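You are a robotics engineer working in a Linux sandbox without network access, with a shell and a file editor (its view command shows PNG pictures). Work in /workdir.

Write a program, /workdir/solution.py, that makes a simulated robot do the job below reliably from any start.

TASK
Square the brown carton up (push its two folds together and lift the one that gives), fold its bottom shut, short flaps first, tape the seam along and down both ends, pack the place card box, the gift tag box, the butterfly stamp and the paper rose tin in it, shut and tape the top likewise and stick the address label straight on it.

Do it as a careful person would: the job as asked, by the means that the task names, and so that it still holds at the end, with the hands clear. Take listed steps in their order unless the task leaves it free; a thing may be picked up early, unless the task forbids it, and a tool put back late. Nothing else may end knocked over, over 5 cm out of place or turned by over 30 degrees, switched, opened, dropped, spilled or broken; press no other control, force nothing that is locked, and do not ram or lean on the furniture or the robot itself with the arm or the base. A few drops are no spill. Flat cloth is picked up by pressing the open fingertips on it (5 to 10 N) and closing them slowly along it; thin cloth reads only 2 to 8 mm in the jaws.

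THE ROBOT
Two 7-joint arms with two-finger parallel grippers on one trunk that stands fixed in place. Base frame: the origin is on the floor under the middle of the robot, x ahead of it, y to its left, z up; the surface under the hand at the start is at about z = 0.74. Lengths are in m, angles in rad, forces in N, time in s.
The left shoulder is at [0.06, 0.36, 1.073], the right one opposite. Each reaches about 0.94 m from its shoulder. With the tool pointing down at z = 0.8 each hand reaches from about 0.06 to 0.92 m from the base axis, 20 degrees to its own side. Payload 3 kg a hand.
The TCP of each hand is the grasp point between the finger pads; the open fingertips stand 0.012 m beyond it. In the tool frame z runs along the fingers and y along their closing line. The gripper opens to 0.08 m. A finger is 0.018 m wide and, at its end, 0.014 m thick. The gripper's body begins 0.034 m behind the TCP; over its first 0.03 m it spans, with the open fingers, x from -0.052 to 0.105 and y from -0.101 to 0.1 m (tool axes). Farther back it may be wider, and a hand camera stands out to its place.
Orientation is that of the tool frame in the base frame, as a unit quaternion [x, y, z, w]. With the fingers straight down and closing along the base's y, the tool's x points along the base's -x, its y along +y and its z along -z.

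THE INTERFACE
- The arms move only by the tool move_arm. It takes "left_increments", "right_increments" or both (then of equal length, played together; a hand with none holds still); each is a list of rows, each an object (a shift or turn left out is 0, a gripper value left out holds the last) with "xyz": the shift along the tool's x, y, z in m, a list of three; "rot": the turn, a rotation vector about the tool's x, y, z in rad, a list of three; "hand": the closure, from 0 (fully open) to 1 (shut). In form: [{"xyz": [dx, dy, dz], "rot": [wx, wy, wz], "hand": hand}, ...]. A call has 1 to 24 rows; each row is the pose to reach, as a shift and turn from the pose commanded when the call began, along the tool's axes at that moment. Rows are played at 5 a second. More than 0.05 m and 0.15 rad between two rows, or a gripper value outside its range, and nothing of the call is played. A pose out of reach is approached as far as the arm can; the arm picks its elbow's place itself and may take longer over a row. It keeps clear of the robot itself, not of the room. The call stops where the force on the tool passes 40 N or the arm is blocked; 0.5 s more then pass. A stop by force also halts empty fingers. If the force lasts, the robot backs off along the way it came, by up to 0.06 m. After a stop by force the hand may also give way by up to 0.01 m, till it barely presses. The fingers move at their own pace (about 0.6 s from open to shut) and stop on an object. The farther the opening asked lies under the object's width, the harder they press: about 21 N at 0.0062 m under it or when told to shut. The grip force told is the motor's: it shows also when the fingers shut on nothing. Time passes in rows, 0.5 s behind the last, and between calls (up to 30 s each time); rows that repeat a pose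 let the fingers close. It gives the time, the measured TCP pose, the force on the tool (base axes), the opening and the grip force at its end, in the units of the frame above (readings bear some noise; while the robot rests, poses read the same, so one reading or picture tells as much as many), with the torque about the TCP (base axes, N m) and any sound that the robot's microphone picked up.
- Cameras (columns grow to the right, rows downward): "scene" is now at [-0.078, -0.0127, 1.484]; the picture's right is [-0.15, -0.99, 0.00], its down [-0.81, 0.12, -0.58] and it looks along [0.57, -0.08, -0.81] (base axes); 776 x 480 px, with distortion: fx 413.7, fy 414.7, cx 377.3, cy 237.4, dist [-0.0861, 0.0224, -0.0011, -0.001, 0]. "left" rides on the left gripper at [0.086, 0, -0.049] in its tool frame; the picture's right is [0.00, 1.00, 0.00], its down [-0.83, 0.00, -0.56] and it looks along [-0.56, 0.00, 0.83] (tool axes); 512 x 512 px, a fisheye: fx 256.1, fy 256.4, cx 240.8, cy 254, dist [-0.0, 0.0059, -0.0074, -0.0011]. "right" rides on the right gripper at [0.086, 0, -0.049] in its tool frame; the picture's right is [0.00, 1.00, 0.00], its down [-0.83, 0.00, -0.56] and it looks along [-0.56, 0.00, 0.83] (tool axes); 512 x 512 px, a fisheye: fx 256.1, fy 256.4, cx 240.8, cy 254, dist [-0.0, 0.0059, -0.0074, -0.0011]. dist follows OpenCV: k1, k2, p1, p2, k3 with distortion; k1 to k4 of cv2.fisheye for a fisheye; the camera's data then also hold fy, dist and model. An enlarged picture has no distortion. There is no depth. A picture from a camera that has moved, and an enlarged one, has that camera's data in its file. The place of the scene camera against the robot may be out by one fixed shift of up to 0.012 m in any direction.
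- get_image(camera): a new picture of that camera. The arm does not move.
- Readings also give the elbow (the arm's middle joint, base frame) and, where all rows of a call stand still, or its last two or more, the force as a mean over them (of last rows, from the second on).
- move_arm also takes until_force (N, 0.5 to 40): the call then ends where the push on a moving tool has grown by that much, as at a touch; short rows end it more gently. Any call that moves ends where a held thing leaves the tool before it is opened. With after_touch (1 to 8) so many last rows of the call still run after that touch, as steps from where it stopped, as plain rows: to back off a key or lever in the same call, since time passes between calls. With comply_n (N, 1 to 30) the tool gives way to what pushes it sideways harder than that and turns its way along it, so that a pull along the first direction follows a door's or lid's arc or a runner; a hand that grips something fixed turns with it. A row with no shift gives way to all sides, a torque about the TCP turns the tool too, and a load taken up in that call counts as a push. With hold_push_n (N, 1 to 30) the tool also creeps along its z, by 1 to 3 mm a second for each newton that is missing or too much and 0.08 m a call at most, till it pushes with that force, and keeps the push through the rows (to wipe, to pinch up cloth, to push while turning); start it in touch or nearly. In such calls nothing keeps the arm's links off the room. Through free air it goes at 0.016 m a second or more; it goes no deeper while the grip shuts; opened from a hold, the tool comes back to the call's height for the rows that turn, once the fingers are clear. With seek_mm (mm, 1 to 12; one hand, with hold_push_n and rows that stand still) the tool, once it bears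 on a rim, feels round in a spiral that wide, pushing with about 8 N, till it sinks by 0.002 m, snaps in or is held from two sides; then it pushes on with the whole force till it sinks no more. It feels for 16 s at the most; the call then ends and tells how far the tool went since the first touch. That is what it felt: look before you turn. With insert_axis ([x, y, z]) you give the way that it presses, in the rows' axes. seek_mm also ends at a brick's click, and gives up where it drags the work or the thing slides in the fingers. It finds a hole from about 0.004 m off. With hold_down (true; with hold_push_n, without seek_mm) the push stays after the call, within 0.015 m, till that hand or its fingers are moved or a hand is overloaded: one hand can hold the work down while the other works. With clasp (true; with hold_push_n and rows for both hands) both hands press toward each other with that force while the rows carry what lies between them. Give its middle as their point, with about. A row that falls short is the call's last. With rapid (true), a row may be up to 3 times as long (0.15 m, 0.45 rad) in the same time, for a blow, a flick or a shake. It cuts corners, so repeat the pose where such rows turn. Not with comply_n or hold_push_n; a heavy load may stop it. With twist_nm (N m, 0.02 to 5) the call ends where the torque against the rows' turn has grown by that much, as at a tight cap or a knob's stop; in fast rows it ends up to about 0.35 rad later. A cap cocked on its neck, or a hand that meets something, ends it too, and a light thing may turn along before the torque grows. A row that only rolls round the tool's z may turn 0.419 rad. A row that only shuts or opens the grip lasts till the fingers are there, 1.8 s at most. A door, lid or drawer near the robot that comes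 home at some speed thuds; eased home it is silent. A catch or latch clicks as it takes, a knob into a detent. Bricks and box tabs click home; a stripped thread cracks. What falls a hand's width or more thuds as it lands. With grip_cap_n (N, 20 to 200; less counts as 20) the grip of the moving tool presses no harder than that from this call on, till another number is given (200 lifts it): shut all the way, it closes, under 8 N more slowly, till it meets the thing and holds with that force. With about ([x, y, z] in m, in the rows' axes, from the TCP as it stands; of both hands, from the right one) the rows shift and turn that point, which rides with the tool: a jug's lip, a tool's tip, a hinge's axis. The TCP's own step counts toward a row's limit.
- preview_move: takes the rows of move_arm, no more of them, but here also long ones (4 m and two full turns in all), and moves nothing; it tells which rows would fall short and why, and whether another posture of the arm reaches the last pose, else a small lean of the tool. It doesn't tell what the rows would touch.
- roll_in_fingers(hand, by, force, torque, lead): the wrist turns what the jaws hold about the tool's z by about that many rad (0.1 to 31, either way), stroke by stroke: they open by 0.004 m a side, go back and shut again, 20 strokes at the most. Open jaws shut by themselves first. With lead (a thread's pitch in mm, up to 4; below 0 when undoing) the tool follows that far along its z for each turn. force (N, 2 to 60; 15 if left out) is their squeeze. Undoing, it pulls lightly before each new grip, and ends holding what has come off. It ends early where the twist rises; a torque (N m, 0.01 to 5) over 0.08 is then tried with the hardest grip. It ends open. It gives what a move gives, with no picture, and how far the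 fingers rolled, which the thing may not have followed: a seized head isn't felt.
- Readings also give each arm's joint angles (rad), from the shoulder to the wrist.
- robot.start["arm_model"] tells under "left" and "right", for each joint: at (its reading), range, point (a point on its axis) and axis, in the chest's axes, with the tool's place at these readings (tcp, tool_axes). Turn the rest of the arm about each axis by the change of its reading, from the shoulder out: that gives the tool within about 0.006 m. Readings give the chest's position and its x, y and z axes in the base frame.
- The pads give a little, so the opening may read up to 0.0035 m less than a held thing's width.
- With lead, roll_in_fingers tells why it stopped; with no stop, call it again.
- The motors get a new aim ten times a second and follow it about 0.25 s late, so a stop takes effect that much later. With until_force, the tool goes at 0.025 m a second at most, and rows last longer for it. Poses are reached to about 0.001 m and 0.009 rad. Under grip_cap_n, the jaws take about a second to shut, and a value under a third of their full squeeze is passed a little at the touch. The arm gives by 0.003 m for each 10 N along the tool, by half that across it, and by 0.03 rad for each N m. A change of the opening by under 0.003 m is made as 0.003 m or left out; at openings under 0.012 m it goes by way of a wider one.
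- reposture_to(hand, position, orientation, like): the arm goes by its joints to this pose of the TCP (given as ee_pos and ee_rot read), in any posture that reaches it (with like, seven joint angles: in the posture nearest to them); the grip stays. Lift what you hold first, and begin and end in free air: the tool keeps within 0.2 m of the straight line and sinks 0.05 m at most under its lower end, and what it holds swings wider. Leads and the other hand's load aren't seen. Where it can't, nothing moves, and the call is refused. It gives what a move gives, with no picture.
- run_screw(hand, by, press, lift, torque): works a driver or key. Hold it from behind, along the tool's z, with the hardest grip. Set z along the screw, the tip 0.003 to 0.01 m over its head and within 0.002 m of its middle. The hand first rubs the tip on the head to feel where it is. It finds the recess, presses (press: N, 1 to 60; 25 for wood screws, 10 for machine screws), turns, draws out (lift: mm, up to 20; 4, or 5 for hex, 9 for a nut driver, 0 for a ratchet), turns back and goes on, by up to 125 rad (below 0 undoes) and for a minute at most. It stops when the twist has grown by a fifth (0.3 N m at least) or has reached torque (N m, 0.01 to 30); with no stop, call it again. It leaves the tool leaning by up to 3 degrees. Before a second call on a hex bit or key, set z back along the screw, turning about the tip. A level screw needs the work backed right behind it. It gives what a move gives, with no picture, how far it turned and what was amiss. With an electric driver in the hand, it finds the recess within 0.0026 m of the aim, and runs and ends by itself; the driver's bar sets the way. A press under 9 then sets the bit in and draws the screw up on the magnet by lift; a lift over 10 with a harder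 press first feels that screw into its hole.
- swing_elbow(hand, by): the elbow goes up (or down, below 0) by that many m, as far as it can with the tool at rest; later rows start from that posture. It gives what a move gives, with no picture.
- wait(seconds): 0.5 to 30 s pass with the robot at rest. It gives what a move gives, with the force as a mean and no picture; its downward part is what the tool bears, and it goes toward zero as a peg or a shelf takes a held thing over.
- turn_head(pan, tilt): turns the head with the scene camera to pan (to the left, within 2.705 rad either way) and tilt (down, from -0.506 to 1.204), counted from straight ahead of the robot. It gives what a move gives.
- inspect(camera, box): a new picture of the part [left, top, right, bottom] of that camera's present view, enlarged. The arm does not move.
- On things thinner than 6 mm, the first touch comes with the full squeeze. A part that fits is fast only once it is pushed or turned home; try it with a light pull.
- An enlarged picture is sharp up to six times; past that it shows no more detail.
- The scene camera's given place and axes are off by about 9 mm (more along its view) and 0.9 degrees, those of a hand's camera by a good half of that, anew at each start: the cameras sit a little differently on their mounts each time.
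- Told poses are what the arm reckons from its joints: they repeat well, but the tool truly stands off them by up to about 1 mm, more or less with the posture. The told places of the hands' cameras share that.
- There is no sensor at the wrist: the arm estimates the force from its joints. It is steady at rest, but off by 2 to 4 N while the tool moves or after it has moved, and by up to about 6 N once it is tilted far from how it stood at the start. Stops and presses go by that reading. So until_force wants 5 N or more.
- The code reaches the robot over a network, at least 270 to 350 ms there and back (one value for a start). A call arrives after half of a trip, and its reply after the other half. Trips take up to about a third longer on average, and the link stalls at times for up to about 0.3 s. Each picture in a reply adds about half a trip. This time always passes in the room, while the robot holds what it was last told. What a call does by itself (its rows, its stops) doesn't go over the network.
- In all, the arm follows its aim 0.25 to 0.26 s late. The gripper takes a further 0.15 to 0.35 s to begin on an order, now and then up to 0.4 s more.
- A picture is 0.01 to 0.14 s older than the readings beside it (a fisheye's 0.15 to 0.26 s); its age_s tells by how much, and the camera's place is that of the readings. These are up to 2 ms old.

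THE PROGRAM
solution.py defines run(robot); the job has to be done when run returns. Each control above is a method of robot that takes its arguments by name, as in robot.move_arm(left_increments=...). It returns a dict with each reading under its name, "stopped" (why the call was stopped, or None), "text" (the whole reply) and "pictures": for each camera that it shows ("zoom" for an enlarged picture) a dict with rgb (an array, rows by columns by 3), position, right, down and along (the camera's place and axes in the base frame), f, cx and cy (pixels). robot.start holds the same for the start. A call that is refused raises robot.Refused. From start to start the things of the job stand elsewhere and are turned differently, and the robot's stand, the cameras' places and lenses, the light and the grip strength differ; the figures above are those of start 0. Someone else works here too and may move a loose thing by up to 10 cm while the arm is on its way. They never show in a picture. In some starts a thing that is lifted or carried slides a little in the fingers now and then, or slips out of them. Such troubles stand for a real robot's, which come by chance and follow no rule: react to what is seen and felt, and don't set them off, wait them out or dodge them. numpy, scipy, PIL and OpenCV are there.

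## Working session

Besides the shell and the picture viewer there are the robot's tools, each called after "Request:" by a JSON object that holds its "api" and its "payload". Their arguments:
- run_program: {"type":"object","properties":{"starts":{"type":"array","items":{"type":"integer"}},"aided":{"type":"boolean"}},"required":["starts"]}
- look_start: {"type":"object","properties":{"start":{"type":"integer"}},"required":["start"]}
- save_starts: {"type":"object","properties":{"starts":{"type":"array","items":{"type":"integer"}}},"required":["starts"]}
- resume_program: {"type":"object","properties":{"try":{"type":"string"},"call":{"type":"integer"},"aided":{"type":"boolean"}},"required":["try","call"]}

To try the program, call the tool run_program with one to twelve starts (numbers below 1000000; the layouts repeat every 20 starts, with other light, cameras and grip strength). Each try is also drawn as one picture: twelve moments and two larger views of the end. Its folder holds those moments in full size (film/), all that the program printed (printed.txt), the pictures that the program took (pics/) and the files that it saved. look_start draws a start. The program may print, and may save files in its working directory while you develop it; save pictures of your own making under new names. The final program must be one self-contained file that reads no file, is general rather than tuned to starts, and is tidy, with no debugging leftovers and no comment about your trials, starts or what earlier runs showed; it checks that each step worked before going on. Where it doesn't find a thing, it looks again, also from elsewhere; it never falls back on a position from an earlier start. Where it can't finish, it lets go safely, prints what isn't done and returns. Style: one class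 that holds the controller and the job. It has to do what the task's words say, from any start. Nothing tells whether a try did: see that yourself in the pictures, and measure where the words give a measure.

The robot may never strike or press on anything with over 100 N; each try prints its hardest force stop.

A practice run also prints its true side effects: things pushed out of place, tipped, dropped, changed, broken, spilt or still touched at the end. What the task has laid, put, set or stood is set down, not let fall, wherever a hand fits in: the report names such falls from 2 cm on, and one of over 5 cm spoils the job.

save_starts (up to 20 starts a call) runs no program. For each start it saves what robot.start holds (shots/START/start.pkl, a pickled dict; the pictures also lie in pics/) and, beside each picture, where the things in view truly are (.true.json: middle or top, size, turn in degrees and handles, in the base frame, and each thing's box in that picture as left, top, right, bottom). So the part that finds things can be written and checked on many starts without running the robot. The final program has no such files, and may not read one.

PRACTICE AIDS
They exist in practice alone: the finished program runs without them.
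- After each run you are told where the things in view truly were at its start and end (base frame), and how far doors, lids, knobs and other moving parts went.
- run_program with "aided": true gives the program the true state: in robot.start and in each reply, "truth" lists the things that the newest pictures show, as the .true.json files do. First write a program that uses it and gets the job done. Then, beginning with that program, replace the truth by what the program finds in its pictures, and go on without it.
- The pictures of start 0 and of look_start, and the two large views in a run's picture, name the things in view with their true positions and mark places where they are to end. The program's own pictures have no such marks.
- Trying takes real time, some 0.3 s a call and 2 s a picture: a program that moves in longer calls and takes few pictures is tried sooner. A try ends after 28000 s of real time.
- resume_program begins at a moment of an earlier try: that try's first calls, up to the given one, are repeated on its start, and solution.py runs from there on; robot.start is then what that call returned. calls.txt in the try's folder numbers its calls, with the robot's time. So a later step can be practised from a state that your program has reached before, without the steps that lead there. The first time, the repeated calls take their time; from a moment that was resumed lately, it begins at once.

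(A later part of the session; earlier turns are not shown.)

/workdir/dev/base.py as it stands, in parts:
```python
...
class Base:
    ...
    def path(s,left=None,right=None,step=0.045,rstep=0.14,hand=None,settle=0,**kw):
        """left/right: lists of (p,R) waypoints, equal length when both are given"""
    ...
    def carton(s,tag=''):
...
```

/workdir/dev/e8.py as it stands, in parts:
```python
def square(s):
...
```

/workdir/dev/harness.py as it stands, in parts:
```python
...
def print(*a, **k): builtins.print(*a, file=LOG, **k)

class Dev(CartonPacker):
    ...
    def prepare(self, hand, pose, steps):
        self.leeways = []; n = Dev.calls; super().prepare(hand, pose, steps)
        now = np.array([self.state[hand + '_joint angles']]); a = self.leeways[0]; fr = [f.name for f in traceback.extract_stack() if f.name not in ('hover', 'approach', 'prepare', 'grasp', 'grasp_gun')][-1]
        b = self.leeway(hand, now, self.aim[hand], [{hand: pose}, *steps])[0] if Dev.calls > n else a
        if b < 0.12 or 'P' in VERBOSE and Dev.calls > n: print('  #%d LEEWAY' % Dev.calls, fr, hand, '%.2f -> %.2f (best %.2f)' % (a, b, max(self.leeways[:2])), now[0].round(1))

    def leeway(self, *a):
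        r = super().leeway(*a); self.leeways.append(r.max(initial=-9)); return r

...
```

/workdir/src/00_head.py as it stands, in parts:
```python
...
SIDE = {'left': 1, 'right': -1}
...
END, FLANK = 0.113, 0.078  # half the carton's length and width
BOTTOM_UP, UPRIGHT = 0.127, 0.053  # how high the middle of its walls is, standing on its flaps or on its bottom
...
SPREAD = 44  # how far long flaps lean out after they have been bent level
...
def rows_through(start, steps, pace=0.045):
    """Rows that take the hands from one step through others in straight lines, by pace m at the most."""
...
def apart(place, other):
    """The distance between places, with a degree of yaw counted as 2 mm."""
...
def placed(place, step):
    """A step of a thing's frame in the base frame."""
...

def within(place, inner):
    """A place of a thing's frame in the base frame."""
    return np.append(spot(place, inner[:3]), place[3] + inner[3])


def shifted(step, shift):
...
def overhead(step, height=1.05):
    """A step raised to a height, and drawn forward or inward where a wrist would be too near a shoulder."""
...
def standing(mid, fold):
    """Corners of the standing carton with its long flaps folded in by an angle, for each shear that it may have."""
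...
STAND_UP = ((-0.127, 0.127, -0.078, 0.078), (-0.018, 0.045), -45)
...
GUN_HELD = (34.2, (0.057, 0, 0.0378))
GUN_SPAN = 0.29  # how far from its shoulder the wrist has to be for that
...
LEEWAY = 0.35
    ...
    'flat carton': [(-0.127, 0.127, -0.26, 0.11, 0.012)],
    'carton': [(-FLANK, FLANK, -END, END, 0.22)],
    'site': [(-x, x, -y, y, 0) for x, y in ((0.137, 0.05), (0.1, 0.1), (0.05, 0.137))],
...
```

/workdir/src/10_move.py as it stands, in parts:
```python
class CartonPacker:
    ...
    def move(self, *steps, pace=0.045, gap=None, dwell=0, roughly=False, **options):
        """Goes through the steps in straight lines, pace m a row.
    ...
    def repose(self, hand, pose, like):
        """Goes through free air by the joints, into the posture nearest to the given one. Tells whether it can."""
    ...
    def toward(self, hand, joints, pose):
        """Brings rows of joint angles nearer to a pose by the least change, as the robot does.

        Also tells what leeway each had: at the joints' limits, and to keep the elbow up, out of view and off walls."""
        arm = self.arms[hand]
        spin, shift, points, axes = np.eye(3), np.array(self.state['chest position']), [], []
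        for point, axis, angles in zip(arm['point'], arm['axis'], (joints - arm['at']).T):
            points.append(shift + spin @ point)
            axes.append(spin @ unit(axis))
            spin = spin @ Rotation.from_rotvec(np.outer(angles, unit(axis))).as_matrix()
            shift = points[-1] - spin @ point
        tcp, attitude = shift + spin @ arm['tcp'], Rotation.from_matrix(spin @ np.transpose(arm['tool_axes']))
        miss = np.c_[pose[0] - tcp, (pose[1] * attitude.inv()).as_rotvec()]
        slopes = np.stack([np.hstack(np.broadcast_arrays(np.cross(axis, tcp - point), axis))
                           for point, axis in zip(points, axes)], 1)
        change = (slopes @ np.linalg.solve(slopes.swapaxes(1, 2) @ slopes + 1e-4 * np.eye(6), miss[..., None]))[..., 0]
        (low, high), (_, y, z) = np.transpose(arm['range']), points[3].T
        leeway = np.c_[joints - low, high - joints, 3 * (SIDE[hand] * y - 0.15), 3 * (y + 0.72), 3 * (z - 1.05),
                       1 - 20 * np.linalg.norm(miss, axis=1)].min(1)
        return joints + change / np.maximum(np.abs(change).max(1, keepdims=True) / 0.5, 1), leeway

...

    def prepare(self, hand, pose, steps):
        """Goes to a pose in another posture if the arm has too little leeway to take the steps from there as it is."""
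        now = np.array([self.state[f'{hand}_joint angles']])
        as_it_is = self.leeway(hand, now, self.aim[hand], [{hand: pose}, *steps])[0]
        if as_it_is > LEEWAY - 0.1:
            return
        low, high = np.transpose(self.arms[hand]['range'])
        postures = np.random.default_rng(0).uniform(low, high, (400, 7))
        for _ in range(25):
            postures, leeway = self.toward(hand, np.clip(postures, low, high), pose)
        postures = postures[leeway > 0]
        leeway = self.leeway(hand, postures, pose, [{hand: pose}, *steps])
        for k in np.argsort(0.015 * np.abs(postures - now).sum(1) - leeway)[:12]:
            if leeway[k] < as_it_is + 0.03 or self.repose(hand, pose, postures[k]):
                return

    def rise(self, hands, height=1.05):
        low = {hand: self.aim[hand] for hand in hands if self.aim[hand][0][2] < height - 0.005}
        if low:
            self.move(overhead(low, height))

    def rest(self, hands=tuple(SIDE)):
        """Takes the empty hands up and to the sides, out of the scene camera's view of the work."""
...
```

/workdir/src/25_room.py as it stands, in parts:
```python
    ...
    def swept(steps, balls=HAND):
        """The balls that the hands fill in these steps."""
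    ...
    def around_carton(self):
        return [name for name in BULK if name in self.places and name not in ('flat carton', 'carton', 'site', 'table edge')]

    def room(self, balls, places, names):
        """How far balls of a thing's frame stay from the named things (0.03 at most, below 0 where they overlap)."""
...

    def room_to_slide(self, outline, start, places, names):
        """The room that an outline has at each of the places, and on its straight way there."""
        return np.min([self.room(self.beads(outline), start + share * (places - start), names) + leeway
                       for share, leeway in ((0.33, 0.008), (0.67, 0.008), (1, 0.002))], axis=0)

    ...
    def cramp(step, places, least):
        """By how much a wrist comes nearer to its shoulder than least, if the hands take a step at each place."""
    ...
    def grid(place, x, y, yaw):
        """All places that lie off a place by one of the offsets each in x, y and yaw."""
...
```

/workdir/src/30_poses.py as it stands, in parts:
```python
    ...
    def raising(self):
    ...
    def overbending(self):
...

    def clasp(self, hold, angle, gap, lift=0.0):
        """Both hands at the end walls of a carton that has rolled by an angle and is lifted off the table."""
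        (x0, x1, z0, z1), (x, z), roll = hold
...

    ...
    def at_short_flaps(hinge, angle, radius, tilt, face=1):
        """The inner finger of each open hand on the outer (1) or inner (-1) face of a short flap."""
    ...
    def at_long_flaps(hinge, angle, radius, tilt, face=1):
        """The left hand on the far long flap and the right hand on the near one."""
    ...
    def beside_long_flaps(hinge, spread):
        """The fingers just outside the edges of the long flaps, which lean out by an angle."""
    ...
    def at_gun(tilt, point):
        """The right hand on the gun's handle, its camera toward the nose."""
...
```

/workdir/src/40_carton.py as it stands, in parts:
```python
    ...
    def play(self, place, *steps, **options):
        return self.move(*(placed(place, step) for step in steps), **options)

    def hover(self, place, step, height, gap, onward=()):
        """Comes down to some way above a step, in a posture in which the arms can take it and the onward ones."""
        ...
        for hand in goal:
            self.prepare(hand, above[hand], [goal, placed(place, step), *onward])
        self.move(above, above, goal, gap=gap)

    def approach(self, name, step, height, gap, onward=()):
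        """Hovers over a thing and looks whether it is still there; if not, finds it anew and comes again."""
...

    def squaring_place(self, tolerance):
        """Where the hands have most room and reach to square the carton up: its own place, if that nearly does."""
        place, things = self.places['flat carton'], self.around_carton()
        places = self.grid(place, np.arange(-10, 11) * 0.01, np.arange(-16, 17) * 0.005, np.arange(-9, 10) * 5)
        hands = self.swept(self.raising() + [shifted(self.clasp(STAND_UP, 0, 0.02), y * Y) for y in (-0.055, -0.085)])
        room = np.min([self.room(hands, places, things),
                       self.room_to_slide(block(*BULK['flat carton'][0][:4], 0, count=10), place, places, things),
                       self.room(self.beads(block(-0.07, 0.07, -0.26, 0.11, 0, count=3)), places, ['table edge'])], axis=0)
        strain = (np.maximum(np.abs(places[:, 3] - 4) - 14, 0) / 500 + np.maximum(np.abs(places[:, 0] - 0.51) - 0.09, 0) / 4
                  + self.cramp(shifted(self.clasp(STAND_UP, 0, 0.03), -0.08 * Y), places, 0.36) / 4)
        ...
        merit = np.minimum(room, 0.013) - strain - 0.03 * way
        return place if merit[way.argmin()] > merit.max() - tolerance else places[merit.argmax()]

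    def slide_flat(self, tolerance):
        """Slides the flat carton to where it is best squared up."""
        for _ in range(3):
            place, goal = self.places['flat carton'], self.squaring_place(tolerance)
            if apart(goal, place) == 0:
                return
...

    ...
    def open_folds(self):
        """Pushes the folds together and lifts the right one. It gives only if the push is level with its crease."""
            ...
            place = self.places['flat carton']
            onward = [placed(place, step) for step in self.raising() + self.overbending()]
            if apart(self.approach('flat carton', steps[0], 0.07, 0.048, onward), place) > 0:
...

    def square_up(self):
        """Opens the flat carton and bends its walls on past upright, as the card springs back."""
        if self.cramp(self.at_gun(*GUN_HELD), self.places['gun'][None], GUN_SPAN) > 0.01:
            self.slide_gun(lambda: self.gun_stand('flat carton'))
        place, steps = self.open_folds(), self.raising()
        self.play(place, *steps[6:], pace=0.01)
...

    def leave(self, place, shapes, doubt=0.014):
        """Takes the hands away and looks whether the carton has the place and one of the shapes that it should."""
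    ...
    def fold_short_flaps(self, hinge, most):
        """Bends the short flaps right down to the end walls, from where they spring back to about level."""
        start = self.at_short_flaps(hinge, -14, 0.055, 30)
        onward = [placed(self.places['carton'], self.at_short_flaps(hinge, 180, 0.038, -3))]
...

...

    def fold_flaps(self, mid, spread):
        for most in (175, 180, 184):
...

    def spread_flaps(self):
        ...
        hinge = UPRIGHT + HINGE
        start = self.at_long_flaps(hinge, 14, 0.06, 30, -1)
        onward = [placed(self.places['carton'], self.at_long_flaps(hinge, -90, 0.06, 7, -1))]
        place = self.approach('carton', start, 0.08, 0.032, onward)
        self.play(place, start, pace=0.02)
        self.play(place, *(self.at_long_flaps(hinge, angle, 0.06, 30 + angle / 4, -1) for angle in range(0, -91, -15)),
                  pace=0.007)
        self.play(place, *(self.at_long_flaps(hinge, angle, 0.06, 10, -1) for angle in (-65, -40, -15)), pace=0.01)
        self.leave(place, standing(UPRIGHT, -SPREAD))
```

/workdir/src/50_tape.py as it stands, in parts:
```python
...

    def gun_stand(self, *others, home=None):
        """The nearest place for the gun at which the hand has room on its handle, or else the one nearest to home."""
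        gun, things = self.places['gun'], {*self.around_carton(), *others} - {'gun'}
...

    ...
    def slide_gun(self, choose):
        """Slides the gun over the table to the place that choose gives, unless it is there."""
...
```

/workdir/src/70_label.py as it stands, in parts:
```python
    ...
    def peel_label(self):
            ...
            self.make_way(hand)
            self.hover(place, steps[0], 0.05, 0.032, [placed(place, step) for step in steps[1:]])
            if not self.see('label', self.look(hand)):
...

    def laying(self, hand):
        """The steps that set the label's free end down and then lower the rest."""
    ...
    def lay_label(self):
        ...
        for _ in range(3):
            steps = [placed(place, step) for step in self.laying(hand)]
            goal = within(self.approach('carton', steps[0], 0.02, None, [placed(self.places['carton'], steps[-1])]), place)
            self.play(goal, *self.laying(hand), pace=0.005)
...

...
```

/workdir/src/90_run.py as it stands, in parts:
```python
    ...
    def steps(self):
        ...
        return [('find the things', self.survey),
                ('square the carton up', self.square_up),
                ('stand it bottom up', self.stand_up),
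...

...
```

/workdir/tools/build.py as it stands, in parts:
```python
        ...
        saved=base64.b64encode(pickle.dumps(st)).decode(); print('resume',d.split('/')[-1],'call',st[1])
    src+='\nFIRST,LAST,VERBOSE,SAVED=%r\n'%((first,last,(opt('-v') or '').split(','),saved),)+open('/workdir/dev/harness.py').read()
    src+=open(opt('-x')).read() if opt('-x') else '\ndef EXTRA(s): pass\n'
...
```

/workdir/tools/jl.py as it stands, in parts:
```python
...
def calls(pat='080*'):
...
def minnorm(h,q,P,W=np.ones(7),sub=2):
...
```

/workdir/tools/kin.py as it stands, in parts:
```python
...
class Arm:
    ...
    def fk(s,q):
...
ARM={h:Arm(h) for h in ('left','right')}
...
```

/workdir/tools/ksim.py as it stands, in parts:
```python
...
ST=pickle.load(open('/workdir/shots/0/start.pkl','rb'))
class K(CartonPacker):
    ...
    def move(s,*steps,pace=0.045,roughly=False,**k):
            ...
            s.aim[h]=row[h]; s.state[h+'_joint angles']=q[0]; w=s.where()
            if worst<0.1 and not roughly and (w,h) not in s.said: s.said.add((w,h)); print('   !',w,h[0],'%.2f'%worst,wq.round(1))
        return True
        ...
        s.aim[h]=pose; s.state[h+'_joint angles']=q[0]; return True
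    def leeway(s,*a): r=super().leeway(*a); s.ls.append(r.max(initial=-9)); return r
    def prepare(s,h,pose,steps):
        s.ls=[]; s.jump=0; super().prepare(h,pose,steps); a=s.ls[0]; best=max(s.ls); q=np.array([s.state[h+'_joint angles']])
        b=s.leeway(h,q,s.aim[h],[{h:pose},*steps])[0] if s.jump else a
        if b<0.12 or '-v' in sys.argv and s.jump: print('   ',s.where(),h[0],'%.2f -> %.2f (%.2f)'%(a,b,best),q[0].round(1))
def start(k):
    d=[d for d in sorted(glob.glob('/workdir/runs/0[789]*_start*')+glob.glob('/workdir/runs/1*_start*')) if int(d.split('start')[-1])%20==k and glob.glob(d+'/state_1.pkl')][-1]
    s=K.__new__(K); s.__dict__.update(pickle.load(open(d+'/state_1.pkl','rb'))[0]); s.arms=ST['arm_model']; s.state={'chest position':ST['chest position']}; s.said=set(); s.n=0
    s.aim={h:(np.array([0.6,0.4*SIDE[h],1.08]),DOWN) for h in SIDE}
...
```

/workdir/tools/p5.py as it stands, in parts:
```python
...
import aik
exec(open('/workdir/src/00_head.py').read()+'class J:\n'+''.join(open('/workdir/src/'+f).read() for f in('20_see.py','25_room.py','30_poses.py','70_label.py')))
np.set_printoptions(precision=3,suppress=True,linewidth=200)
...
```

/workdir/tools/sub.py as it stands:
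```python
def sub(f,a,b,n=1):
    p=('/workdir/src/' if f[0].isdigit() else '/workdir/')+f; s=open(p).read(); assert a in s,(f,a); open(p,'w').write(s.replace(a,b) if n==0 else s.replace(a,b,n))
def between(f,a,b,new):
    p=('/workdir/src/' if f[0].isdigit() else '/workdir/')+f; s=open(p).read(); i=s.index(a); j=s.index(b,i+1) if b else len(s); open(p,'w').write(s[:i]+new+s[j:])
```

```bash
cd /workdir; cat > /tmp/a.py <<'E'
import sys; sys.path.insert(0,'/workdir/tools')
from jl import *
for run in ('080_start39','080_start37'):
    C=[c for c in calls(run) if c['h']=='right' and 'stroke' in c['stack']]
    ns=[c['n'] for c in C]; cut=[i for i in range(1,len(ns)) if ns[i]-ns[i-1]>20]
    for c in C[cut[0]:cut[1] if len(cut)>1 else None]:
        q=minnorm('right',c['q0'],c['P']); d=c['q1']-q
        if len(c['P'])>3: print(c['n'],c['stack'][-3:-1],len(c['P'])-1,c['q1'].round(2),'elbow',ARM['right'].fk(c['q1'])[2][3].round(2),'dev %.2f'%np.abs(d).max(),'dz %.3f'%(ARM['right'].fk(c['q1'])[2][3]-ARM['right'].fk(q)[2][3])[2])
    print()
E
python3 /tmp/a.py
```

```text
199 ['grasp', 'hover'] 7 [-1.43  0.38  1.72  2.82 -1.94  0.63 -0.94] elbow [ 0.16 -0.45  1.37] dev 0.33 dz 0.055
202 ['grasp', 'play'] 8 [-0.84  0.62  1.08  2.72 -2.24  0.84 -0.75] elbow [ 0.26 -0.47  1.31] dev 0.01 dz 0.001
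204 ['grasp', 'grip'] 4 [-0.84  0.62  1.08  2.72 -2.24  0.84 -0.74] elbow [ 0.26 -0.47  1.31] dev 0.01 dz 0.000
205 ['take_gun', 'shift'] 6 [-0.99  0.46  1.26  2.76 -2.12  0.72 -0.79] elbow [ 0.21 -0.45  1.35] dev 0.01 dz -0.002
206 ['stroke', 'take_gun'] 15 [-1.34  1.38  1.89  2.38 -0.07  1.37 -2.28] elbow [ 0.21 -0.64  1.16] dev 0.13 dz -0.039
207 ['stroke', 'roll'] 5 [-0.6   1.11  1.63  1.86 -0.05  1.27 -2.1 ] elbow [ 0.34 -0.45  1.22] dev 0.01 dz -0.001
208 ['stroke', 'roll'] 4 [-0.6   1.13  1.6   1.89 -0.07  1.24 -2.12] elbow [ 0.34 -0.45  1.21] dev 0.00 dz 0.001
213 ['stroke', 'roll'] 20 [-1.24  1.37  1.69  2.43 -0.15  1.18 -2.46] elbow [ 0.24 -0.62  1.14] dev 0.00 dz -0.000
214 ['stroke', 'roll'] 24 [-1.47  1.44  1.45  2.56 -0.1   1.17 -3.07] elbow [ 0.17 -0.66  1.1 ] dev 0.19 dz 0.059
215 ['stroke', 'roll'] 7 [-1.5   1.48  1.39  2.56 -0.13  1.19 -3.15] elbow [ 0.16 -0.67  1.09] dev 0.00 dz -0.001
221 ['stroke', 'roll'] 13 [-1.46  1.49  1.27  2.52 -0.2   1.17 -3.22] elbow [ 0.17 -0.67  1.07] dev 0.01 dz -0.003
222 ['stroke', 'roll'] 9 [-1.64  1.26  1.79  2.54  0.04  1.4  -2.7 ] elbow [ 0.12 -0.66  1.19] dev 0.00 dz 0.000
223 ['stroke', 'put_gun_down'] 16 [-2.15 -0.19  2.52  2.66 -2.22  0.27 -0.34] elbow [ 0.17 -0.28  1.37] dev 0.39 dz -0.003
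224 ['put_gun_down', 'play'] 5 [-2.09 -0.33  2.53  2.6  -2.38  0.27 -0.08] elbow [ 0.18 -0.24  1.35] dev 0.10 dz -0.002

184 ['grasp', 'hover'] 7 [-1.63  0.88  1.4   2.7  -2.17  0.64 -1.67] elbow [ 0.13 -0.62  1.26] dev 0.04 dz -0.009
187 ['grasp', 'play'] 8 [-1.44  1.06  1.11  2.61 -2.47  0.74 -1.55] elbow [ 0.17 -0.64  1.19] dev 0.01 dz -0.000
189 ['grasp', 'grip'] 4 [-1.44  1.06  1.11  2.61 -2.47  0.74 -1.55] elbow [ 0.17 -0.64  1.19] dev 0.01 dz 0.000
190 ['take_gun', 'shift'] 6 [-1.51  0.97  1.23  2.66 -2.35  0.7  -1.59] elbow [ 0.16 -0.63  1.23] dev 0.01 dz 0.001
191 ['stroke', 'take_gun'] 14 [-1.3   1.22  1.77  2.03 -0.01  1.68 -2.48] elbow [ 0.22 -0.62  1.2 ] dev 0.06 dz -0.016
192 ['stroke', 'roll'] 5 [-0.6   1.07  1.52  1.61 -0.01  1.56 -2.25] elbow [ 0.34 -0.45  1.22] dev 0.01 dz -0.001
193 ['stroke', 'roll'] 4 [-0.61  1.09  1.5   1.65 -0.02  1.53 -2.27] elbow [ 0.34 -0.45  1.21] dev 0.00 dz -0.001
200 ['stroke', 'roll'] 20 [-1.21  1.28  1.61  2.1  -0.08  1.49 -2.65] elbow [ 0.24 -0.61  1.16] dev 0.02 dz -0.008
201 ['stroke', 'roll'] 24 [-1.38  1.47  1.45  2.18 -0.11  1.5  -3.1 ] elbow [ 0.2  -0.65  1.09] dev 0.07 dz 0.020
202 ['stroke', 'roll'] 7 [-1.38  1.44  1.39  2.17 -0.08  1.52 -3.21] elbow [ 0.2  -0.65  1.1 ] dev 0.06 dz 0.019
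206 ['stroke', 'roll'] 14 [-1.36  1.48  1.3   2.15 -0.15  1.51 -3.27] elbow [ 0.2  -0.65  1.08] dev 0.01 dz -0.002
207 ['stroke', 'roll'] 9 [-1.49  1.16  1.64  2.14  0.04  1.69 -2.83] elbow [ 0.16 -0.64  1.2 ] dev 0.01 dz -0.002
208 ['stroke', 'put_gun_down'] 15 [-1.51  1.    1.23  2.65 -2.34  0.7  -1.61] elbow [ 0.15 -0.64  1.22] dev 1.81 dz -0.134
209 ['put_gun_down', 'play'] 5 [-1.46  1.06  1.13  2.62 -2.44  0.74 -1.57] elbow [ 0.17 -0.64  1.2 ] dev 0.01 dz -0.000
210 ['put_gun_down', 'play'] 5 [-1.44  1.07  1.11  2.61 -2.48  0.75 -1.56] elbow [ 0.17 -0.64  1.19] dev 0.01 dz 0.003
211 ['put_gun_down', 'grip'] 4 [-1.44  1.07  1.11  2.62 -2.48  0.75 -1.56] elbow [ 0.17 -0.64  1.19] dev 0.00 dz 0.000
212 ['put_gun_down', 'shift'] 3 [-1.62  0.95  1.28  2.76 -2.38  0.7  -1.57] elbow [ 0.13 -0.63  1.24] dev 0.01 dz -0.003
```

```bash
cd /workdir; cat > /tmp/e.py <<'E'
exec(open('/workdir/tools/sub.py').read())
between('10_move.py',"        leeway = np.c_[joints - low","    def prepare(",'''        leeway = np.c_[joints - low, high - joints, 3 * (SIDE[hand] * y - 0.15), 6 * (y + 0.7), 3 * (z - 1),
                       1 - 20 * np.linalg.norm(miss, axis=1)]
        return joints + change / np.maximum(np.abs(change).max(1, keepdims=True) / 0.5, 1), leeway

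    def strain(self, hand, joints, pose, steps):
        """How much leeway the arm lacks on its way from a pose through the steps, for each posture to start in."""
        least = LEEWAY
        for row in rows_through({hand: pose}, [step for step in steps if hand in step]):
            joints, leeway = self.toward(hand, self.toward(hand, joints, row[hand])[0], row[hand])
            least = np.minimum(least, leeway)
        return np.linalg.norm(LEEWAY - least, axis=1)

''')
between('10_move.py',"        as_it_is = self.leeway","    def rise(",'''        as_it_is = self.strain(hand, now, self.aim[hand], [{hand: pose}, *steps])[0]
        if as_it_is < 0.1:
            return
        low, high = np.transpose(self.arms[hand]['range'])
        postures = np.random.default_rng(0).uniform(low, high, (400, 7))
        for _ in range(25):
            postures, leeway = self.toward(hand, np.clip(postures, low, high), pose)
        postures = postures[leeway.min(1) > 0]
        strain = self.strain(hand, postures, pose, [{hand: pose}, *steps])
        for k in np.argsort(strain + 0.015 * np.abs(postures - now).sum(1))[:12]:
            if strain[k] > as_it_is - 0.04 or self.repose(hand, pose, postures[k]):
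                return

''')
sub('dev/harness.py',"b = self.leeway(hand, now","b = self.strain(hand, now"); sub('dev/harness.py',"if b < 0.12 or","if b > 0.4 or"); sub('dev/harness.py',"max(self.leeways[:2])","min(self.leeways[:2])"); sub('dev/harness.py',"LEEWAY' %","STRAIN' %")
sub('dev/harness.py',"""    def leeway(self, *a):
        r = super().leeway(*a); self.leeways.append(r.max(initial=-9))""","""    def strain(self, *a):
        r = super().strain(*a); self.leeways.append(r.min(initial=9))""")
sub('tools/ksim.py',"def leeway(s,*a): r=super().leeway(*a); s.ls.append(r.max(initial=-9))","def strain(s,*a): r=super().strain(*a); s.ls.append(r.min(initial=9))"); sub('tools/ksim.py',"best=max(s.ls)","best=min(s.ls)"); sub('tools/ksim.py',"b=s.leeway(","b=s.strain("); sub('tools/ksim.py',"if b<0.12 or","if b>0.36 or")
sub('tools/ksim.py',"worst<0.1 and","worst<0.04 and")
E
python3 /tmp/e.py; (python3 tools/ksim.py 0 1 2 3 4 5 6 7 8 9 > /tmp/k1 2>&1 &  python3 tools/ksim.py 10 11 12 13 14 15 16 17 18 19 > /tmp/k2 2>&1; wait); cat /tmp/k1 /tmp/k2 | uniq | head -120
```

```text
layout 0
    open_folds r 1.05 -> 0.43 (0.38) [-0.9 -0.8  1.   2.5  0.8  1.3  1.2]
    take_gun r 0.51 -> 0.51 (0.49) [-1.6  0.6  1.7  2.  -0.6  1.3  0.4]
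    roll_over l 0.70 -> 0.44 (0.44) [-1.8  0.7  1.8  2.7  1.6  0.8 -1.1]
   ! roll_over l -0.08 [-1.9  0.7  1.5  3.1  1.5  0.9 -1.6]
   ! fold_short_flaps r -0.22 [-0.7  0.8  1.   2.5 -2.   0.1  2.3]
   ! fold_long_flaps r -1.14 [-0.2 -0.   0.5  2.2 -2.5 -0.8  3.2]
    take_gun r 0.53 -> 0.53 (0.53) [-1.6  0.6  1.7  2.  -0.6  1.3  0.4]
layout 1
    take_gun r 5.34 -> 0.52 (0.52) [-1.6  1.   2.   2.6 -1.5  1.  -1.9]
   ! stroke r 0.02 [-1.2  1.7  1.5  2.  -0.3  1.5 -3. ]
    take_gun r 5.34 -> 0.52 (0.52) [-1.6  1.   2.   2.6 -1.5  1.  -1.9]
    fold_long_flaps r 0.52 -> 0.39 (0.38) [ 0.7  0.   0.3  2.1 -0.   1.   1.3]
    take_gun r 5.38 -> 0.63 (0.63) [-1.6  1.   2.   2.6 -1.5  1.  -1.9]
layout 2
    open_folds r 0.57 -> 0.37 (0.37) [-1.2  1.2  1.9  2.2 -1.1  1.5 -3.6]
   ! open_folds r 0.00 [-1.2  1.2  1.9  2.2 -1.1  1.5 -3.6]
   ! square_up r 0.02 [-1.1  1.5  1.4  2.3 -1.4  1.1 -3.6]
    take_gun r 0.40 -> 0.40 (0.38) [-1.8  0.5  2.1  2.4 -0.5  1.1  0.5]
    take_gun r 5.63 -> 0.38 (0.38) [-1.8  0.9  2.   2.6 -1.5  0.8 -2.1]
   ! taped r 0.02 [-1.3 -0.4  1.2  2.3 -2.3 -0.6 -0.8]
    take_gun r 5.64 -> 0.44 (0.44) [-1.8  0.9  2.   2.6 -1.4  0.8 -2.1]
layout 3
layout 4
    open_folds r 1.53 -> 0.39 (0.37) [-1.8  0.1  2.2  2.2  0.   1.   1.7]
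    take_gun r 3.50 -> 0.36 (0.36) [-1.8  0.9  1.9  2.6 -1.5  0.8 -2.2]
   ! taped r -0.10 [-1.5 -0.5  1.2  2.3 -2.  -0.7 -1. ]
    take_gun r 3.50 -> 0.36 (0.36) [-1.8  0.9  1.9  2.6 -1.5  0.8 -2.2]
    take_gun r 3.60 -> 0.43 (0.43) [-1.8  0.9  1.9  2.6 -1.4  0.8 -2.2]
layout 5
    take_gun r 1.33 -> 0.54 (0.54) [ 1.7 -1.  -1.2  2.6 -1.5  0.9 -2. ]
   ! stroke r -0.00 [ 1.7 -1.7 -1.8  2.5 -0.4  1.2 -2.9]
    take_gun r 7.37 -> 0.54 (0.54) [ 1.7 -1.  -1.2  2.6 -1.5  0.9 -2. ]
    fold_long_flaps r 0.53 -> 0.44 (0.41) [-0.5  0.3  1.7  2.1 -0.4  1.1  1.6]
   ! fold_long_flaps r 0.02 [ 0.5  0.6  0.7  1.9 -1.1  1.   2.1]
    take_gun r 4.84 -> 0.59 (0.59) [-1.5  1.   2.   2.6 -1.5  0.9 -2. ]
layout 6
    open_folds r 0.84 -> 0.41 (0.37) [-1.8 -0.   2.   2.1  0.2  1.   1.7]
    take_gun r 0.57 -> 0.39 (0.39) [-1.8  0.8  1.9  2.5 -1.4  0.7 -2. ]
layout 7
    take_gun r 1.01 -> 0.44 (0.44) [-1.8  1.1  2.   2.6 -1.5  1.  -2. ]
    take_gun r 6.48 -> 0.44 (0.44) [-1.8  1.1  2.   2.6 -1.5  1.  -2. ]
    take_gun r 6.03 -> 0.58 (0.58) [-1.8  1.1  2.   2.6 -1.5  1.  -2. ]
   ! stroke r -0.02 [-1.2  1.8  1.3  2.  -0.3  1.4 -3.1]
    take_gun r 6.03 -> 0.58 (0.58) [-1.8  1.1  2.   2.6 -1.5  1.  -2. ]
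layout 8
    take_gun r 4.32 -> 0.41 (0.41) [-1.8  0.9  2.   2.6 -1.5  0.8 -2.1]
    take_gun r 3.47 -> 0.43 (0.43) [-1.8  0.9  2.   2.6 -1.4  0.8 -2.1]
   ! taped r 0.02 [-1.3 -0.4  1.2  2.3 -2.3 -0.6 -0.8]
    take_gun r 3.47 -> 0.43 (0.43) [-1.8  0.9  2.   2.6 -1.4  0.8 -2.1]
layout 9
    open_folds r 0.55 -> 0.40 (0.39) [-2.   0.3  2.4  2.4 -0.1  0.9  1.9]
   ! square_up r -0.02 [-1.7  0.2  2.2  2.3 -0.2  0.9  2.1]
Traceback (most recent call last):
  File "/workdir/tools/ksim.py", line 51, in <module>
    try: a()
         ~^^
  File "<string>", line 1225, in <lambda>
  File "<string>", line 1218, in tape_half
  File "<string>", line 1186, in stroke
  File "<string>", line 1131, in take_gun
  File "<string>", line 1107, in slide_gun
  File "<string>", line 1097, in grasp_gun
AttributeError: 'K' object has no attribute 'gun_fell'
layout 10
    fold_long_flaps r 0.50 -> 0.39 (0.38) [-0.1 -0.1  1.1  2.2 -0.2  0.9  1.4]
    take_gun r 0.64 -> 0.53 (0.53) [-1.8  0.6  2.5  2.7 -1.1  0.9 -1.5]
    spread_flaps r 0.67 -> 0.49 (0.44) [-0.6  0.7  1.9  2.3 -1.2  1.4  2. ]
   ! spread_flaps r 0.01 [ 0.2  0.7  1.2  1.8 -1.2  1.4  2.1]
    fold_long_flaps r 0.63 -> 0.52 (0.50) [-0.7  0.6  1.9  2.3 -0.6  1.2  1.8]
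   ! fold_long_flaps r -0.01 [ 0.6  0.8  0.7  1.6 -1.1  1.1  2.1]
    take_gun r 0.71 -> 0.60 (0.58) [-1.8  0.6  2.5  2.7 -1.1  0.9 -1.5]
   ! turn_on l 0.03 [-1.9  1.1  1.5  3.  -1.5  1.1  0.2]
    take_gun r 0.71 -> 0.60 (0.58) [-1.8  0.6  2.5  2.7 -1.1  0.9 -1.5]
layout 11
    take_gun r 0.58 -> 0.41 (0.41) [-1.8  0.7  1.9  2.5 -1.4  0.7 -2. ]
layout 12
    take_gun r 5.37 -> 0.61 (0.61) [-1.5  0.9  2.   2.6 -1.5  1.  -1.7]
   ! stroke r -0.06 [-1.1  1.8  1.5  2.1 -0.3  1.2 -2.9]
    take_gun r 5.27 -> 0.61 (0.61) [-1.5  0.9  2.   2.6 -1.5  1.  -1.7]
    spread_flaps r 0.62 -> 0.42 (0.41) [-0.5  0.3  1.6  2.2 -0.9  1.1  1.9]
   ! spread_flaps r 0.02 [ 0.5  0.8  0.9  1.6 -1.3  1.3  2.1]
    fold_long_flaps r 1.15 -> 0.47 (0.46) [-0.5  0.3  1.7  2.1 -0.4  1.1  1.6]
   ! fold_long_flaps r 0.03 [ 0.7  0.8  0.6  1.6 -1.1  1.1  2. ]
    take_gun r 5.51 -> 0.70 (0.70) [-1.5  0.9  2.   2.6 -1.5  1.  -1.7]
layout 13
    take_gun r 2.77 -> 0.51 (0.51) [-1.7  0.8  2.1  2.6 -1.4  1.  -1.6]
    fold_long_flaps r 0.49 -> 0.39 (0.38) [ 0.9 -0.   0.2  2.2  0.   1.   1.3]
    take_gun r 2.04 -> 0.59 (0.59) [-1.7  0.8  2.1  2.6 -1.4  1.  -1.6]
   ! stroke r 0.03 [-1.3  1.7  1.2  2.3 -0.4  1.2 -3.2]
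    take_gun r 2.04 -> 0.59 (0.59) [-1.7  0.8  2.1  2.6 -1.4  1.  -1.6]
layout 14
    take_gun r 0.82 -> 0.56 (0.49) [-1.7  1.1  1.9  2.6 -1.5  0.9 -2.2]
    take_gun r 6.09 -> 0.56 (0.49) [-1.7  1.1  1.9  2.6 -1.5  0.9 -2.2]
    take_gun r 4.28 -> 0.54 (0.54) [-1.7  1.1  1.9  2.6 -1.5  0.9 -2.2]
   ! stroke r 0.02 [-1.4  1.7  1.3  2.3 -0.4  1.4 -3.1]
    take_gun r 4.28 -> 0.54 (0.54) [-1.7  1.1  1.9  2.6 -1.5  0.9 -2.2]
layout 15
    take_gun r 0.38 -> 0.38 (0.38) [-2.   0.6  2.1  2.4 -0.6  1.1  0.5]
    take_gun r 0.44 -> 0.38 (0.38) [-1.9  1.   2.   2.6 -1.5  0.9 -2.1]
    take_gun r 0.54 -> 0.46 (0.46) [-1.9  1.   2.   2.6 -1.5  0.9 -2.1]
   ! peel_label r -0.07 [-1.3 -0.   0.6  2.3 -2.3 -0.6  0.2]
layout 16
    take_gun r 5.61 -> 0.60 (0.59) [-1.6  1.   2.   2.6 -1.5  1.1 -1.7]
   ! stroke r -0.06 [-1.4  1.8  1.4  2.4 -0.4  1.3 -2.9]
    take_gun r 0.57 -> 0.57 (0.57) [-1.6  0.6  1.7  2.  -0.6  1.3  0.4]
    fold_long_flaps r 0.41 -> 0.36 (0.36) [-0.1  1.3  1.8  1.8 -1.3  1.8  2. ]
    take_gun r 0.74 -> 0.74 (0.70) [-1.6  0.6  1.7  2.  -0.6  1.3  0.4]
layout 17
   ! square_up r -0.19 [-1.6  0.4  2.   2.4 -0.5  1.   2.3]
    take_gun r 9.00 -> 0.44 (0.44) [-1.8  1.1  1.9  2.6 -1.5  0.9 -2.2]
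    take_gun r 7.63 -> 0.51 (0.50) [-1.8  1.1  1.9  2.6 -1.5  0.9 -2.2]
   ! stroke r 0.04 [-1.4  1.7  1.3  2.2 -0.3  1.5 -3.1]
    take_gun r 7.63 -> 0.51 (0.50) [-1.8  1.1  1.9  2.6 -1.5  0.9 -2.2]
layout 18
    take_gun r 2.43 -> 0.57 (0.48) [-1.8  1.2  1.9  2.6 -1.5  1.  -2.3]
   ! roll_over r 0.02 [-1.6  0.7  1.7  3.   1.9  0.8 -0.9]
   ! fold_short_flaps r -0.01 [-0.9  0.9  1.1  2.6 -1.9  0.2  2.1]
    take_gun r 2.39 -> 0.52 (0.51) [-1.8  1.2  1.9  2.6 -1.5  1.  -2.3]
layout 19
```

```bash
cd /workdir; cat > /tmp/e.py <<'E'
exec(open('/workdir/tools/sub.py').read())
sub('10_move.py',"return np.linalg.norm(LEEWAY - least, axis=1)","return np.square(LEEWAY - least).sum(1)")
sub('10_move.py',"if as_it_is < 0.1:","if as_it_is < 0.015:")
sub('10_move.py',"strain + 0.015 * np.abs","strain + 0.005 * np.abs"); sub('10_move.py',"as_it_is - 0.04 or","as_it_is - 0.015 or")
sub('10_move.py',"""        if low:
            self.move(overhead(low, height))
""","""        if low and not self.move(overhead(low, height), roughly=True):
            if min(self.aim[hand][0][2] for hand in low) < height - 0.06:
                raise RuntimeError('a hand cannot be raised')
""")
sub('00_head.py',"def within(place, inner):",'''def course(place, steps):
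    return [placed(place, step) for step in steps]


def within(place, inner):''')
sub('40_carton.py',"self.move(*(placed(place, step) for step in steps), **options)","self.move(*course(place, steps), **options)")
sub('40_carton.py',"""            self.prepare(hand, above[hand], [goal, placed(place, step), *onward])
""","""            steps = [other for other in (goal, placed(place, step), *onward) if hand in other]
            self.prepare(hand, above[hand], [*steps, overhead(steps[-1])])
""")
sub('10_move.py',"rows_through({hand: pose}, [step for step in steps if hand in step])","rows_through({hand: pose}, steps)")
sub('40_carton.py',"onward = [placed(place, step) for step in self.raising() + self.overbending()]","onward = course(place, self.raising() + self.overbending())")
between('40_carton.py',"        start = self.at_short_flaps(hinge, -14","    def fold_flaps(",'''        steps = [self.at_short_flaps(hinge, angle, np.interp(angle, (0, 90), (0.055, 0.038)), np.clip(165 - angle, -3, 30))
                 for angle in (-14, 0, 30, 60, 90, 110, 125, 140, 150, 160, 168, most, most, 160, 140, 120, 100, 80)]
        steps.append(shifted(steps[1], 0.1 * Z))
        place = self.approach('carton', steps[0], 0.09, 0.08, course(self.places['carton'], steps))
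        self.play(place, steps[0], pace=0.03)
        for part in (steps[1:8], steps[8:13], steps[13:-1]):
            self.play(place, *part, pace=0.007)
        self.play(place, steps[-1])
        return place

    def fold_long_flaps(self, place, hinge, spread):
        """Folds the long flaps down from how far they lean out. Returns False if they catch on the short ones."""
        start = self.beside_long_flaps(hinge, spread)
        steps = [self.at_long_flaps(hinge, angle, np.interp(angle, (0, 90), (0.052, 0.037)), min(15 + 0.3 * angle, 30))
                 for angle in (0, 15, 30, 45, 60, 75, 90, 100)]
        away = shifted(self.at_long_flaps(hinge, -10, 0.06, 15), 0.05 * Z)
        self.hover(place, start, 0.06, 0.032, course(place, [*steps, away]))
        self.play(place, start, pace=0.02)
        free = self.play(place, *steps[:4], pace=0.006, until_force=18)
        if free:
            self.play(place, *steps[4:], pace=0.006)
            self.play(place, self.at_long_flaps(hinge, 30, 0.06, 24), pace=0.01)
        self.play(place, away)
        return free

''')
between('40_carton.py',"        start = self.at_long_flaps(hinge, 14, 0.06, 30, -1)","        self.leave(place, standing(UPRIGHT, -SPREAD))",'''        start = self.at_long_flaps(hinge, 14, 0.06, 30, -1)
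        bending = [self.at_long_flaps(hinge, angle, 0.06, 30 + angle / 4, -1) for angle in range(0, -91, -15)]
        easing = [self.at_long_flaps(hinge, angle, 0.06, 10, -1) for angle in (-65, -40, -15)]
        place = self.approach('carton', start, 0.08, 0.032, course(self.places['carton'], bending + easing))
        self.play(place, start, pace=0.02)
        self.play(place, *bending, pace=0.007)
        self.play(place, *easing, pace=0.01)
''')
sub('70_label.py',"[placed(place, step) for step in steps[1:]]","course(place, steps)")
sub('70_label.py',"steps = [placed(place, step) for step in self.laying(hand)]","steps = course(place, self.laying(hand))")
sub('70_label.py',"[placed(self.places['carton'], steps[-1])]","course(self.places['carton'], steps)")
sub('tools/ksim.py',"if b>0.36 or","if b>0.3 or"); sub('dev/harness.py',"if b > 0.4 or","if b > 0.45 or"); sub('tools/ksim.py',"s=K.__new__(K);","s=K.__new__(K); s.gun_fell=False; s.stray=None;"); sub('tools/ksim.py',"worst<0.04 and","worst<-0.03 and")
E
python3 /tmp/e.py; cat > /tmp/a.py <<'E'
import sys; sys.path.insert(0,'/workdir/tools')
from ksim import *
for k in range(20):
    s=start(k); g=s.squaring_place(0.003)
    hands = s.swept(s.raising() + [shifted(s.clasp(STAND_UP, 0, 0.02), y * Y) for y in (-0.055, -0.085)])
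    r={n:s.room(hands,g[None],[n])[0] for n in s.around_carton()}
    gun=s.places.pop('gun'); g2=s.squaring_place(0.003); r2=s.room(hands,g2[None],s.around_carton())[0]; s.places['gun']=gun
    print(k,'cramp %.3f'%s.cramp(s.at_gun(*GUN_HELD), s.places['gun'][None], GUN_SPAN)[0],(g-s.places['flat carton'])[[0,1,3]],{n[:5]:round(float(v),3) for n,v in r.items() if v<0.012},'| no gun',(g2-s.places['flat carton'])[[0,1,3]],'%.3f'%r2, '%.3f'%s.room(hands,g2[None],['gun'])[0])
E
python3 /tmp/a.py
```

```text
0 cramp 0.096 [0.08  0.025 0.   ] {'gun': -0.007, 'board': 0.007, 'butte': 0.003} | no gun [ 0.08 -0.02  0.  ] 0.014 -0.029
1 cramp 0.000 [-0.05   0.065 -5.   ] {} | no gun [0. 0. 0.] 0.013 -0.011
2 cramp 0.000 [ -0.04    0.005 -15.   ] {} | no gun [0. 0. 0.] 0.014 -0.015
3 cramp 0.000 [0. 0. 0.] {} | no gun [0. 0. 0.] 0.022 0.027
4 cramp 0.000 [  0.     0.01 -10.  ] {} | no gun [ 0.01  0.   -5.  ] 0.026 -0.007
5 cramp 0.000 [-0.01 -0.01  0.  ] {'gun': 0.005, 'board': 0.007, 'place': 0.006, 'gift ': 0.008} | no gun [-0.01  -0.035  5.   ] 0.013 -0.008
6 cramp 0.000 [0. 0. 0.] {} | no gun [0. 0. 0.] 0.017 0.023
7 cramp 0.000 [-0.01   0.025  0.   ] {} | no gun [0. 0. 0.] 0.015 -0.005
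8 cramp 0.000 [-0.05  0.04 25.  ] {} | no gun [ 0.  0. 25.] 0.018 -0.008
9 cramp 0.000 [-0.06   0.005 15.   ] {'gun': 0.007, 'gift ': 0.006} | no gun [-0.02 -0.02 10.  ] 0.014 -0.008
10 cramp 0.000 [ -0.01    0.065 -15.   ] {} | no gun [  0.   0. -10.] 0.015 -0.011
11 cramp 0.000 [-0.08 -0.02 -5.  ] {} | no gun [-0.04 -0.02 10.  ] 0.017 -0.007
12 cramp 0.000 [ -0.02   0.02 -10.  ] {} | no gun [0. 0. 0.] 0.023 -0.007
13 cramp 0.016 [  0.03    0.075 -10.   ] {'gun': 0.004, 'board': 0.006, 'place': 0.002} | no gun [ 0.06  -0.005 -5.   ] 0.013 -0.027
14 cramp 0.009 [  0.06    0.045 -25.   ] {'gun': 0.01, 'board': 0.011, 'place': 0.008} | no gun [  0.05   0.   -20.  ] 0.016 -0.009
15 cramp 0.000 [ 0.     0.035 -5.   ] {} | no gun [0. 0. 0.] 0.017 -0.007
16 cramp 0.000 [-0.01  0.03  0.  ] {} | no gun [0. 0. 0.] 0.016 -0.006
17 cramp 0.000 [-0.06  -0.015 20.   ] {'gun': 0.008, 'board': 0.009} | no gun [-0.01  -0.045 10.   ] 0.014 -0.008
18 cramp 0.012 [  0.04   0.04 -15.  ] {'gun': -0.001, 'board': -0.003, 'place': -0.003} | no gun [ 0.01 -0.04 -5.  ] 0.014 -0.041
19 cramp 0.071 [ 0.08   0.025 -5.   ] {'gun': 0.004, 'place': 0.001} | no gun [ 0.1  0.  -5. ] 0.013 -0.009
```

```bash
cd /workdir; cat > /tmp/e.py <<'E'
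exec(open('/workdir/tools/sub.py').read())
between('40_carton.py',"    def squaring_place(","        places = self.grid(place, np.arange(-10, 11)",'''    def squaring_place(self, things, tolerance=0.0):
        """Where the hands have most room and reach to square the carton up, and that room.

        It is the carton's own place if that nearly does."""
        place = self.places['flat carton']
''')
sub('40_carton.py',"        return place if merit[way.argmin()] > merit.max() - tolerance else places[merit.argmax()]\n\n    def slide_flat",
'''        best = way.argmin() if merit[way.argmin()] > merit.max() - tolerance else merit.argmax()
        return places[best], room[best]

    def make_room(self):
        """Slides the gun aside if it is too near the carton for the one hand or too near the shoulder for the other."""
        things = set(self.around_carton())
        if self.squaring_place(things)[1] < 0.006 or self.cramp(self.at_gun(*GUN_HELD), self.places['gun'][None], GUN_SPAN) > 0.01:
            self.places['squaring'] = self.squaring_place(things - {'gun'})[0]
            self.slide_gun(lambda: self.gun_stand('flat carton', 'squaring'))

    def slide_flat''')
sub('40_carton.py',"self.squaring_place(tolerance)\n","self.squaring_place(self.around_carton(), tolerance)[0]\n")
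between('40_carton.py',"        if self.cramp(self.at_gun(*GUN_HELD), self.places['gun'][None], GUN_SPAN) > 0.01:\n            self.slide_gun(lambda: self.gun_stand('flat carton'))","        place, steps = self.open_folds()","")
sub('90_run.py',"('square the carton up', self.square_up)","('square the carton up', self.make_room, self.square_up)")
sub('25_room.py',"name not in ('flat carton', 'carton', 'site', 'table edge')]","name not in ('flat carton', 'squaring', 'carton', 'site', 'table edge')]")
sub('00_head.py',"    'carton': [(-FLANK","    'squaring': [(-0.127, 0.127, -0.26, 0.11, 0), (-0.1, 0.1, -0.305, -0.26, 0), (-0.06, 0.06, -0.35, -0.305, 0)],\n    'carton': [(-FLANK")
E
python3 /tmp/e.py; cat > /tmp/a.py <<'E'
import sys; sys.path.insert(0,'/workdir/tools')
from ksim import *
for k in range(20):
    s=start(k); hands = s.swept(s.raising() + [shifted(s.clasp(STAND_UP, 0, 0.02), y * Y) for y in (-0.055, -0.085)])
    if k==0:
        b=hands[(hands[:,2]-hands[:,3]<0.062)&(hands[:,1]<-0.2)]; print(np.unique(b.round(2),axis=0)[np.argsort(np.unique(b.round(2),axis=0)[:,1])][:22].T)
    g0=s.places['gun']; s.make_room()
    if 'squaring' not in s.places: continue
    g,r=s.squaring_place(s.around_carton(),0.003)
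    print(k,'gun',(s.places['gun']-g0)[[0,1,3]],'cramp %.3f'%s.cramp(s.at_gun(*GUN_HELD), s.places['gun'][None], GUN_SPAN)[0],(g-s.places['flat carton'])[[0,1,3]],'%.3f'%r,s.places['gun'])
E
python3 /tmp/a.py
```

```text
[[-0.08 -0.08  0.   -0.08  0.    0.   -0.07 -0.08  0.   -0.04  0.08  0.04 -0.03  0.03 -0.08 -0.08  0.04  0.    0.04  0.   -0.04 -0.04]
 [-0.36 -0.33 -0.32 -0.31 -0.3  -0.3  -0.29 -0.29 -0.29 -0.29 -0.29 -0.29 -0.28 -0.28 -0.28 -0.27 -0.27 -0.27 -0.27 -0.27 -0.27 -0.27]
 [ 0.08  0.08  0.07  0.07  0.07  0.08  0.07  0.08  0.08  0.08  0.08  0.08  0.02  0.02  0.07  0.09  0.09  0.09  0.08  0.08  0.08  0.09]
 [ 0.03  0.03  0.02  0.03  0.02  0.02  0.03  0.03  0.03  0.03  0.03  0.03  0.01  0.01  0.03  0.03  0.03  0.03  0.03  0.03  0.03  0.03]]
0 gun [  0.115  -0.015 -12.   ] cramp 0.000 [0.1  0.02 0.  ] 0.005 [ 0.427 -0.354  0.74  -9.618]
5 gun [  0.12  -0.03 -12.  ] cramp 0.000 [-0.01  -0.035  5.   ] 0.013 [ 0.536 -0.235  0.74  -2.198]Traceback (most recent call last):
  File "/tmp/a.py", line 7, in <module>
    g0=s.places['gun']; s.make_room()
                        ~~~~~~~~~~~^^
  File "<string>", line 885, in make_room
  File "<string>", line 1121, in slide_gun
  File "<string>", line 1111, in grasp_gun
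AttributeError: 'K' object has no attribute 'gun_left'. Did you mean: 'gun_fell'?
```

```bash
cd /workdir; cat > /tmp/e.py <<'E'
exec(open('/workdir/tools/sub.py').read())
sub('25_room.py',"'flat carton', 'squaring', 'carton'","'flat carton', 'carton'")
between('00_head.py',"    'squaring': [","    'carton': [(-FLANK","")
sub('25_room.py',"    def room_to_slide(",'''    def room_left(self, name, places, balls):
        """How far balls of the base frame stay from a thing if that is moved to each of the places."""
        there = self.places[name]
        yaws = there[3] - places[:, 3]
        origins = complex(*there[:2]) - np.exp(1j * np.radians(yaws)) * (places[:, 0] + 1j * places[:, 1])
        return self.room(balls, np.c_[origins.real, origins.imag, 0 * yaws, yaws], [name])

    def room_to_slide(''')
sub('40_carton.py',"""            self.places['squaring'] = self.squaring_place(things - {'gun'})[0]
            self.slide_gun(lambda: self.gun_stand('flat carton', 'squaring'))
""","""            work = self.swept(course(self.squaring_place(things - {'gun'})[0], self.squaring()))
            self.slide_gun(lambda: self.gun_stand('flat carton', work=work))
""")
sub('40_carton.py',"self.swept(self.raising() + [shifted(self.clasp(STAND_UP, 0, 0.02), y * Y) for y in (-0.055, -0.085)])","self.swept(self.squaring())")
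sub('30_poses.py',"    def clasp(self",'''    def squaring(self):
        """The steps that need room beside the flat carton."""
        return self.raising() + [shifted(self.clasp(STAND_UP, 0, 0.02), y * Y) for y in (-0.055, -0.085)]

    def clasp(self''')
sub('50_tape.py','''    def gun_stand(self, *others, home=None):
        """The nearest place for the gun at which the hand has room on its handle, or else the one nearest to home."""''','''    def gun_stand(self, *others, home=None, work=np.zeros((0, 4))):
        """The nearest place for the gun, or the one nearest to home, with room for the hand on it and for other work."""''')
sub('50_tape.py',"""['table edge'])], axis=0)
        way = apart(places, gun)""","""['table edge']),
                       self.room_left('gun', places, work)], axis=0)
        way = apart(places, gun)""")
sub('tools/ksim.py',"s.arms=ST['arm_model'];","s.arms=ST['arm_model']; s.gun_home=s.gun_left=s.places['gun'];")
E
python3 /tmp/e.py; cat > /tmp/a.py <<'E'
import sys; sys.path.insert(0,'/workdir/tools')
from ksim import *
for k in range(20):
    s=start(k); t=time.time()
    g0=s.places['gun']; s.make_room()
    if apart(s.places['gun'],g0)==0: continue
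    g,r=s.squaring_place(s.around_carton(),0.003)
    print(k,'gun',(s.places['gun']-g0)[[0,1,3]],'cramp %.3f'%s.cramp(s.at_gun(*GUN_HELD), s.places['gun'][None], GUN_SPAN)[0],(g-s.places['flat carton'])[[0,1,3]],'%.3f'%r,s.places['gun'],'%.0f s'%(time.time()-t))
E
python3 /tmp/a.py
```

```text
0 gun [  0.13  -0.01 -12.  ] cramp 0.000 [ 0.06  -0.005  0.   ] 0.013 [ 0.442 -0.349  0.74  -9.618] 16 s
5 gun [  0.065   0.015 -12.   ] cramp 0.000 [-0.01  -0.035  5.   ] 0.013 [ 0.481 -0.19   0.74  -2.198] 15 s
9 gun [0.125 0.02  6.   ] cramp 0.000 [-0.02 -0.02 10.  ] 0.014 [ 0.57  -0.28   0.74   9.233] 16 s
13 gun [  0.04  -0.05 -12.  ] cramp 0.000 [  0.09    0.015 -15.   ] 0.013 [  0.389  -0.267   0.74  -17.744] 14 s
18 gun [0.13  0.015 6.   ] cramp 0.000 [ -0.01  -0.03 -10.  ] 0.010 [ 0.527 -0.333  0.74  12.279] 14 s
19 gun [  0.07   0.   -12.  ] cramp 0.002 [ 0.1  0.  -5. ] 0.012 [  0.379  -0.25    0.74  -11.567] 14 s
```

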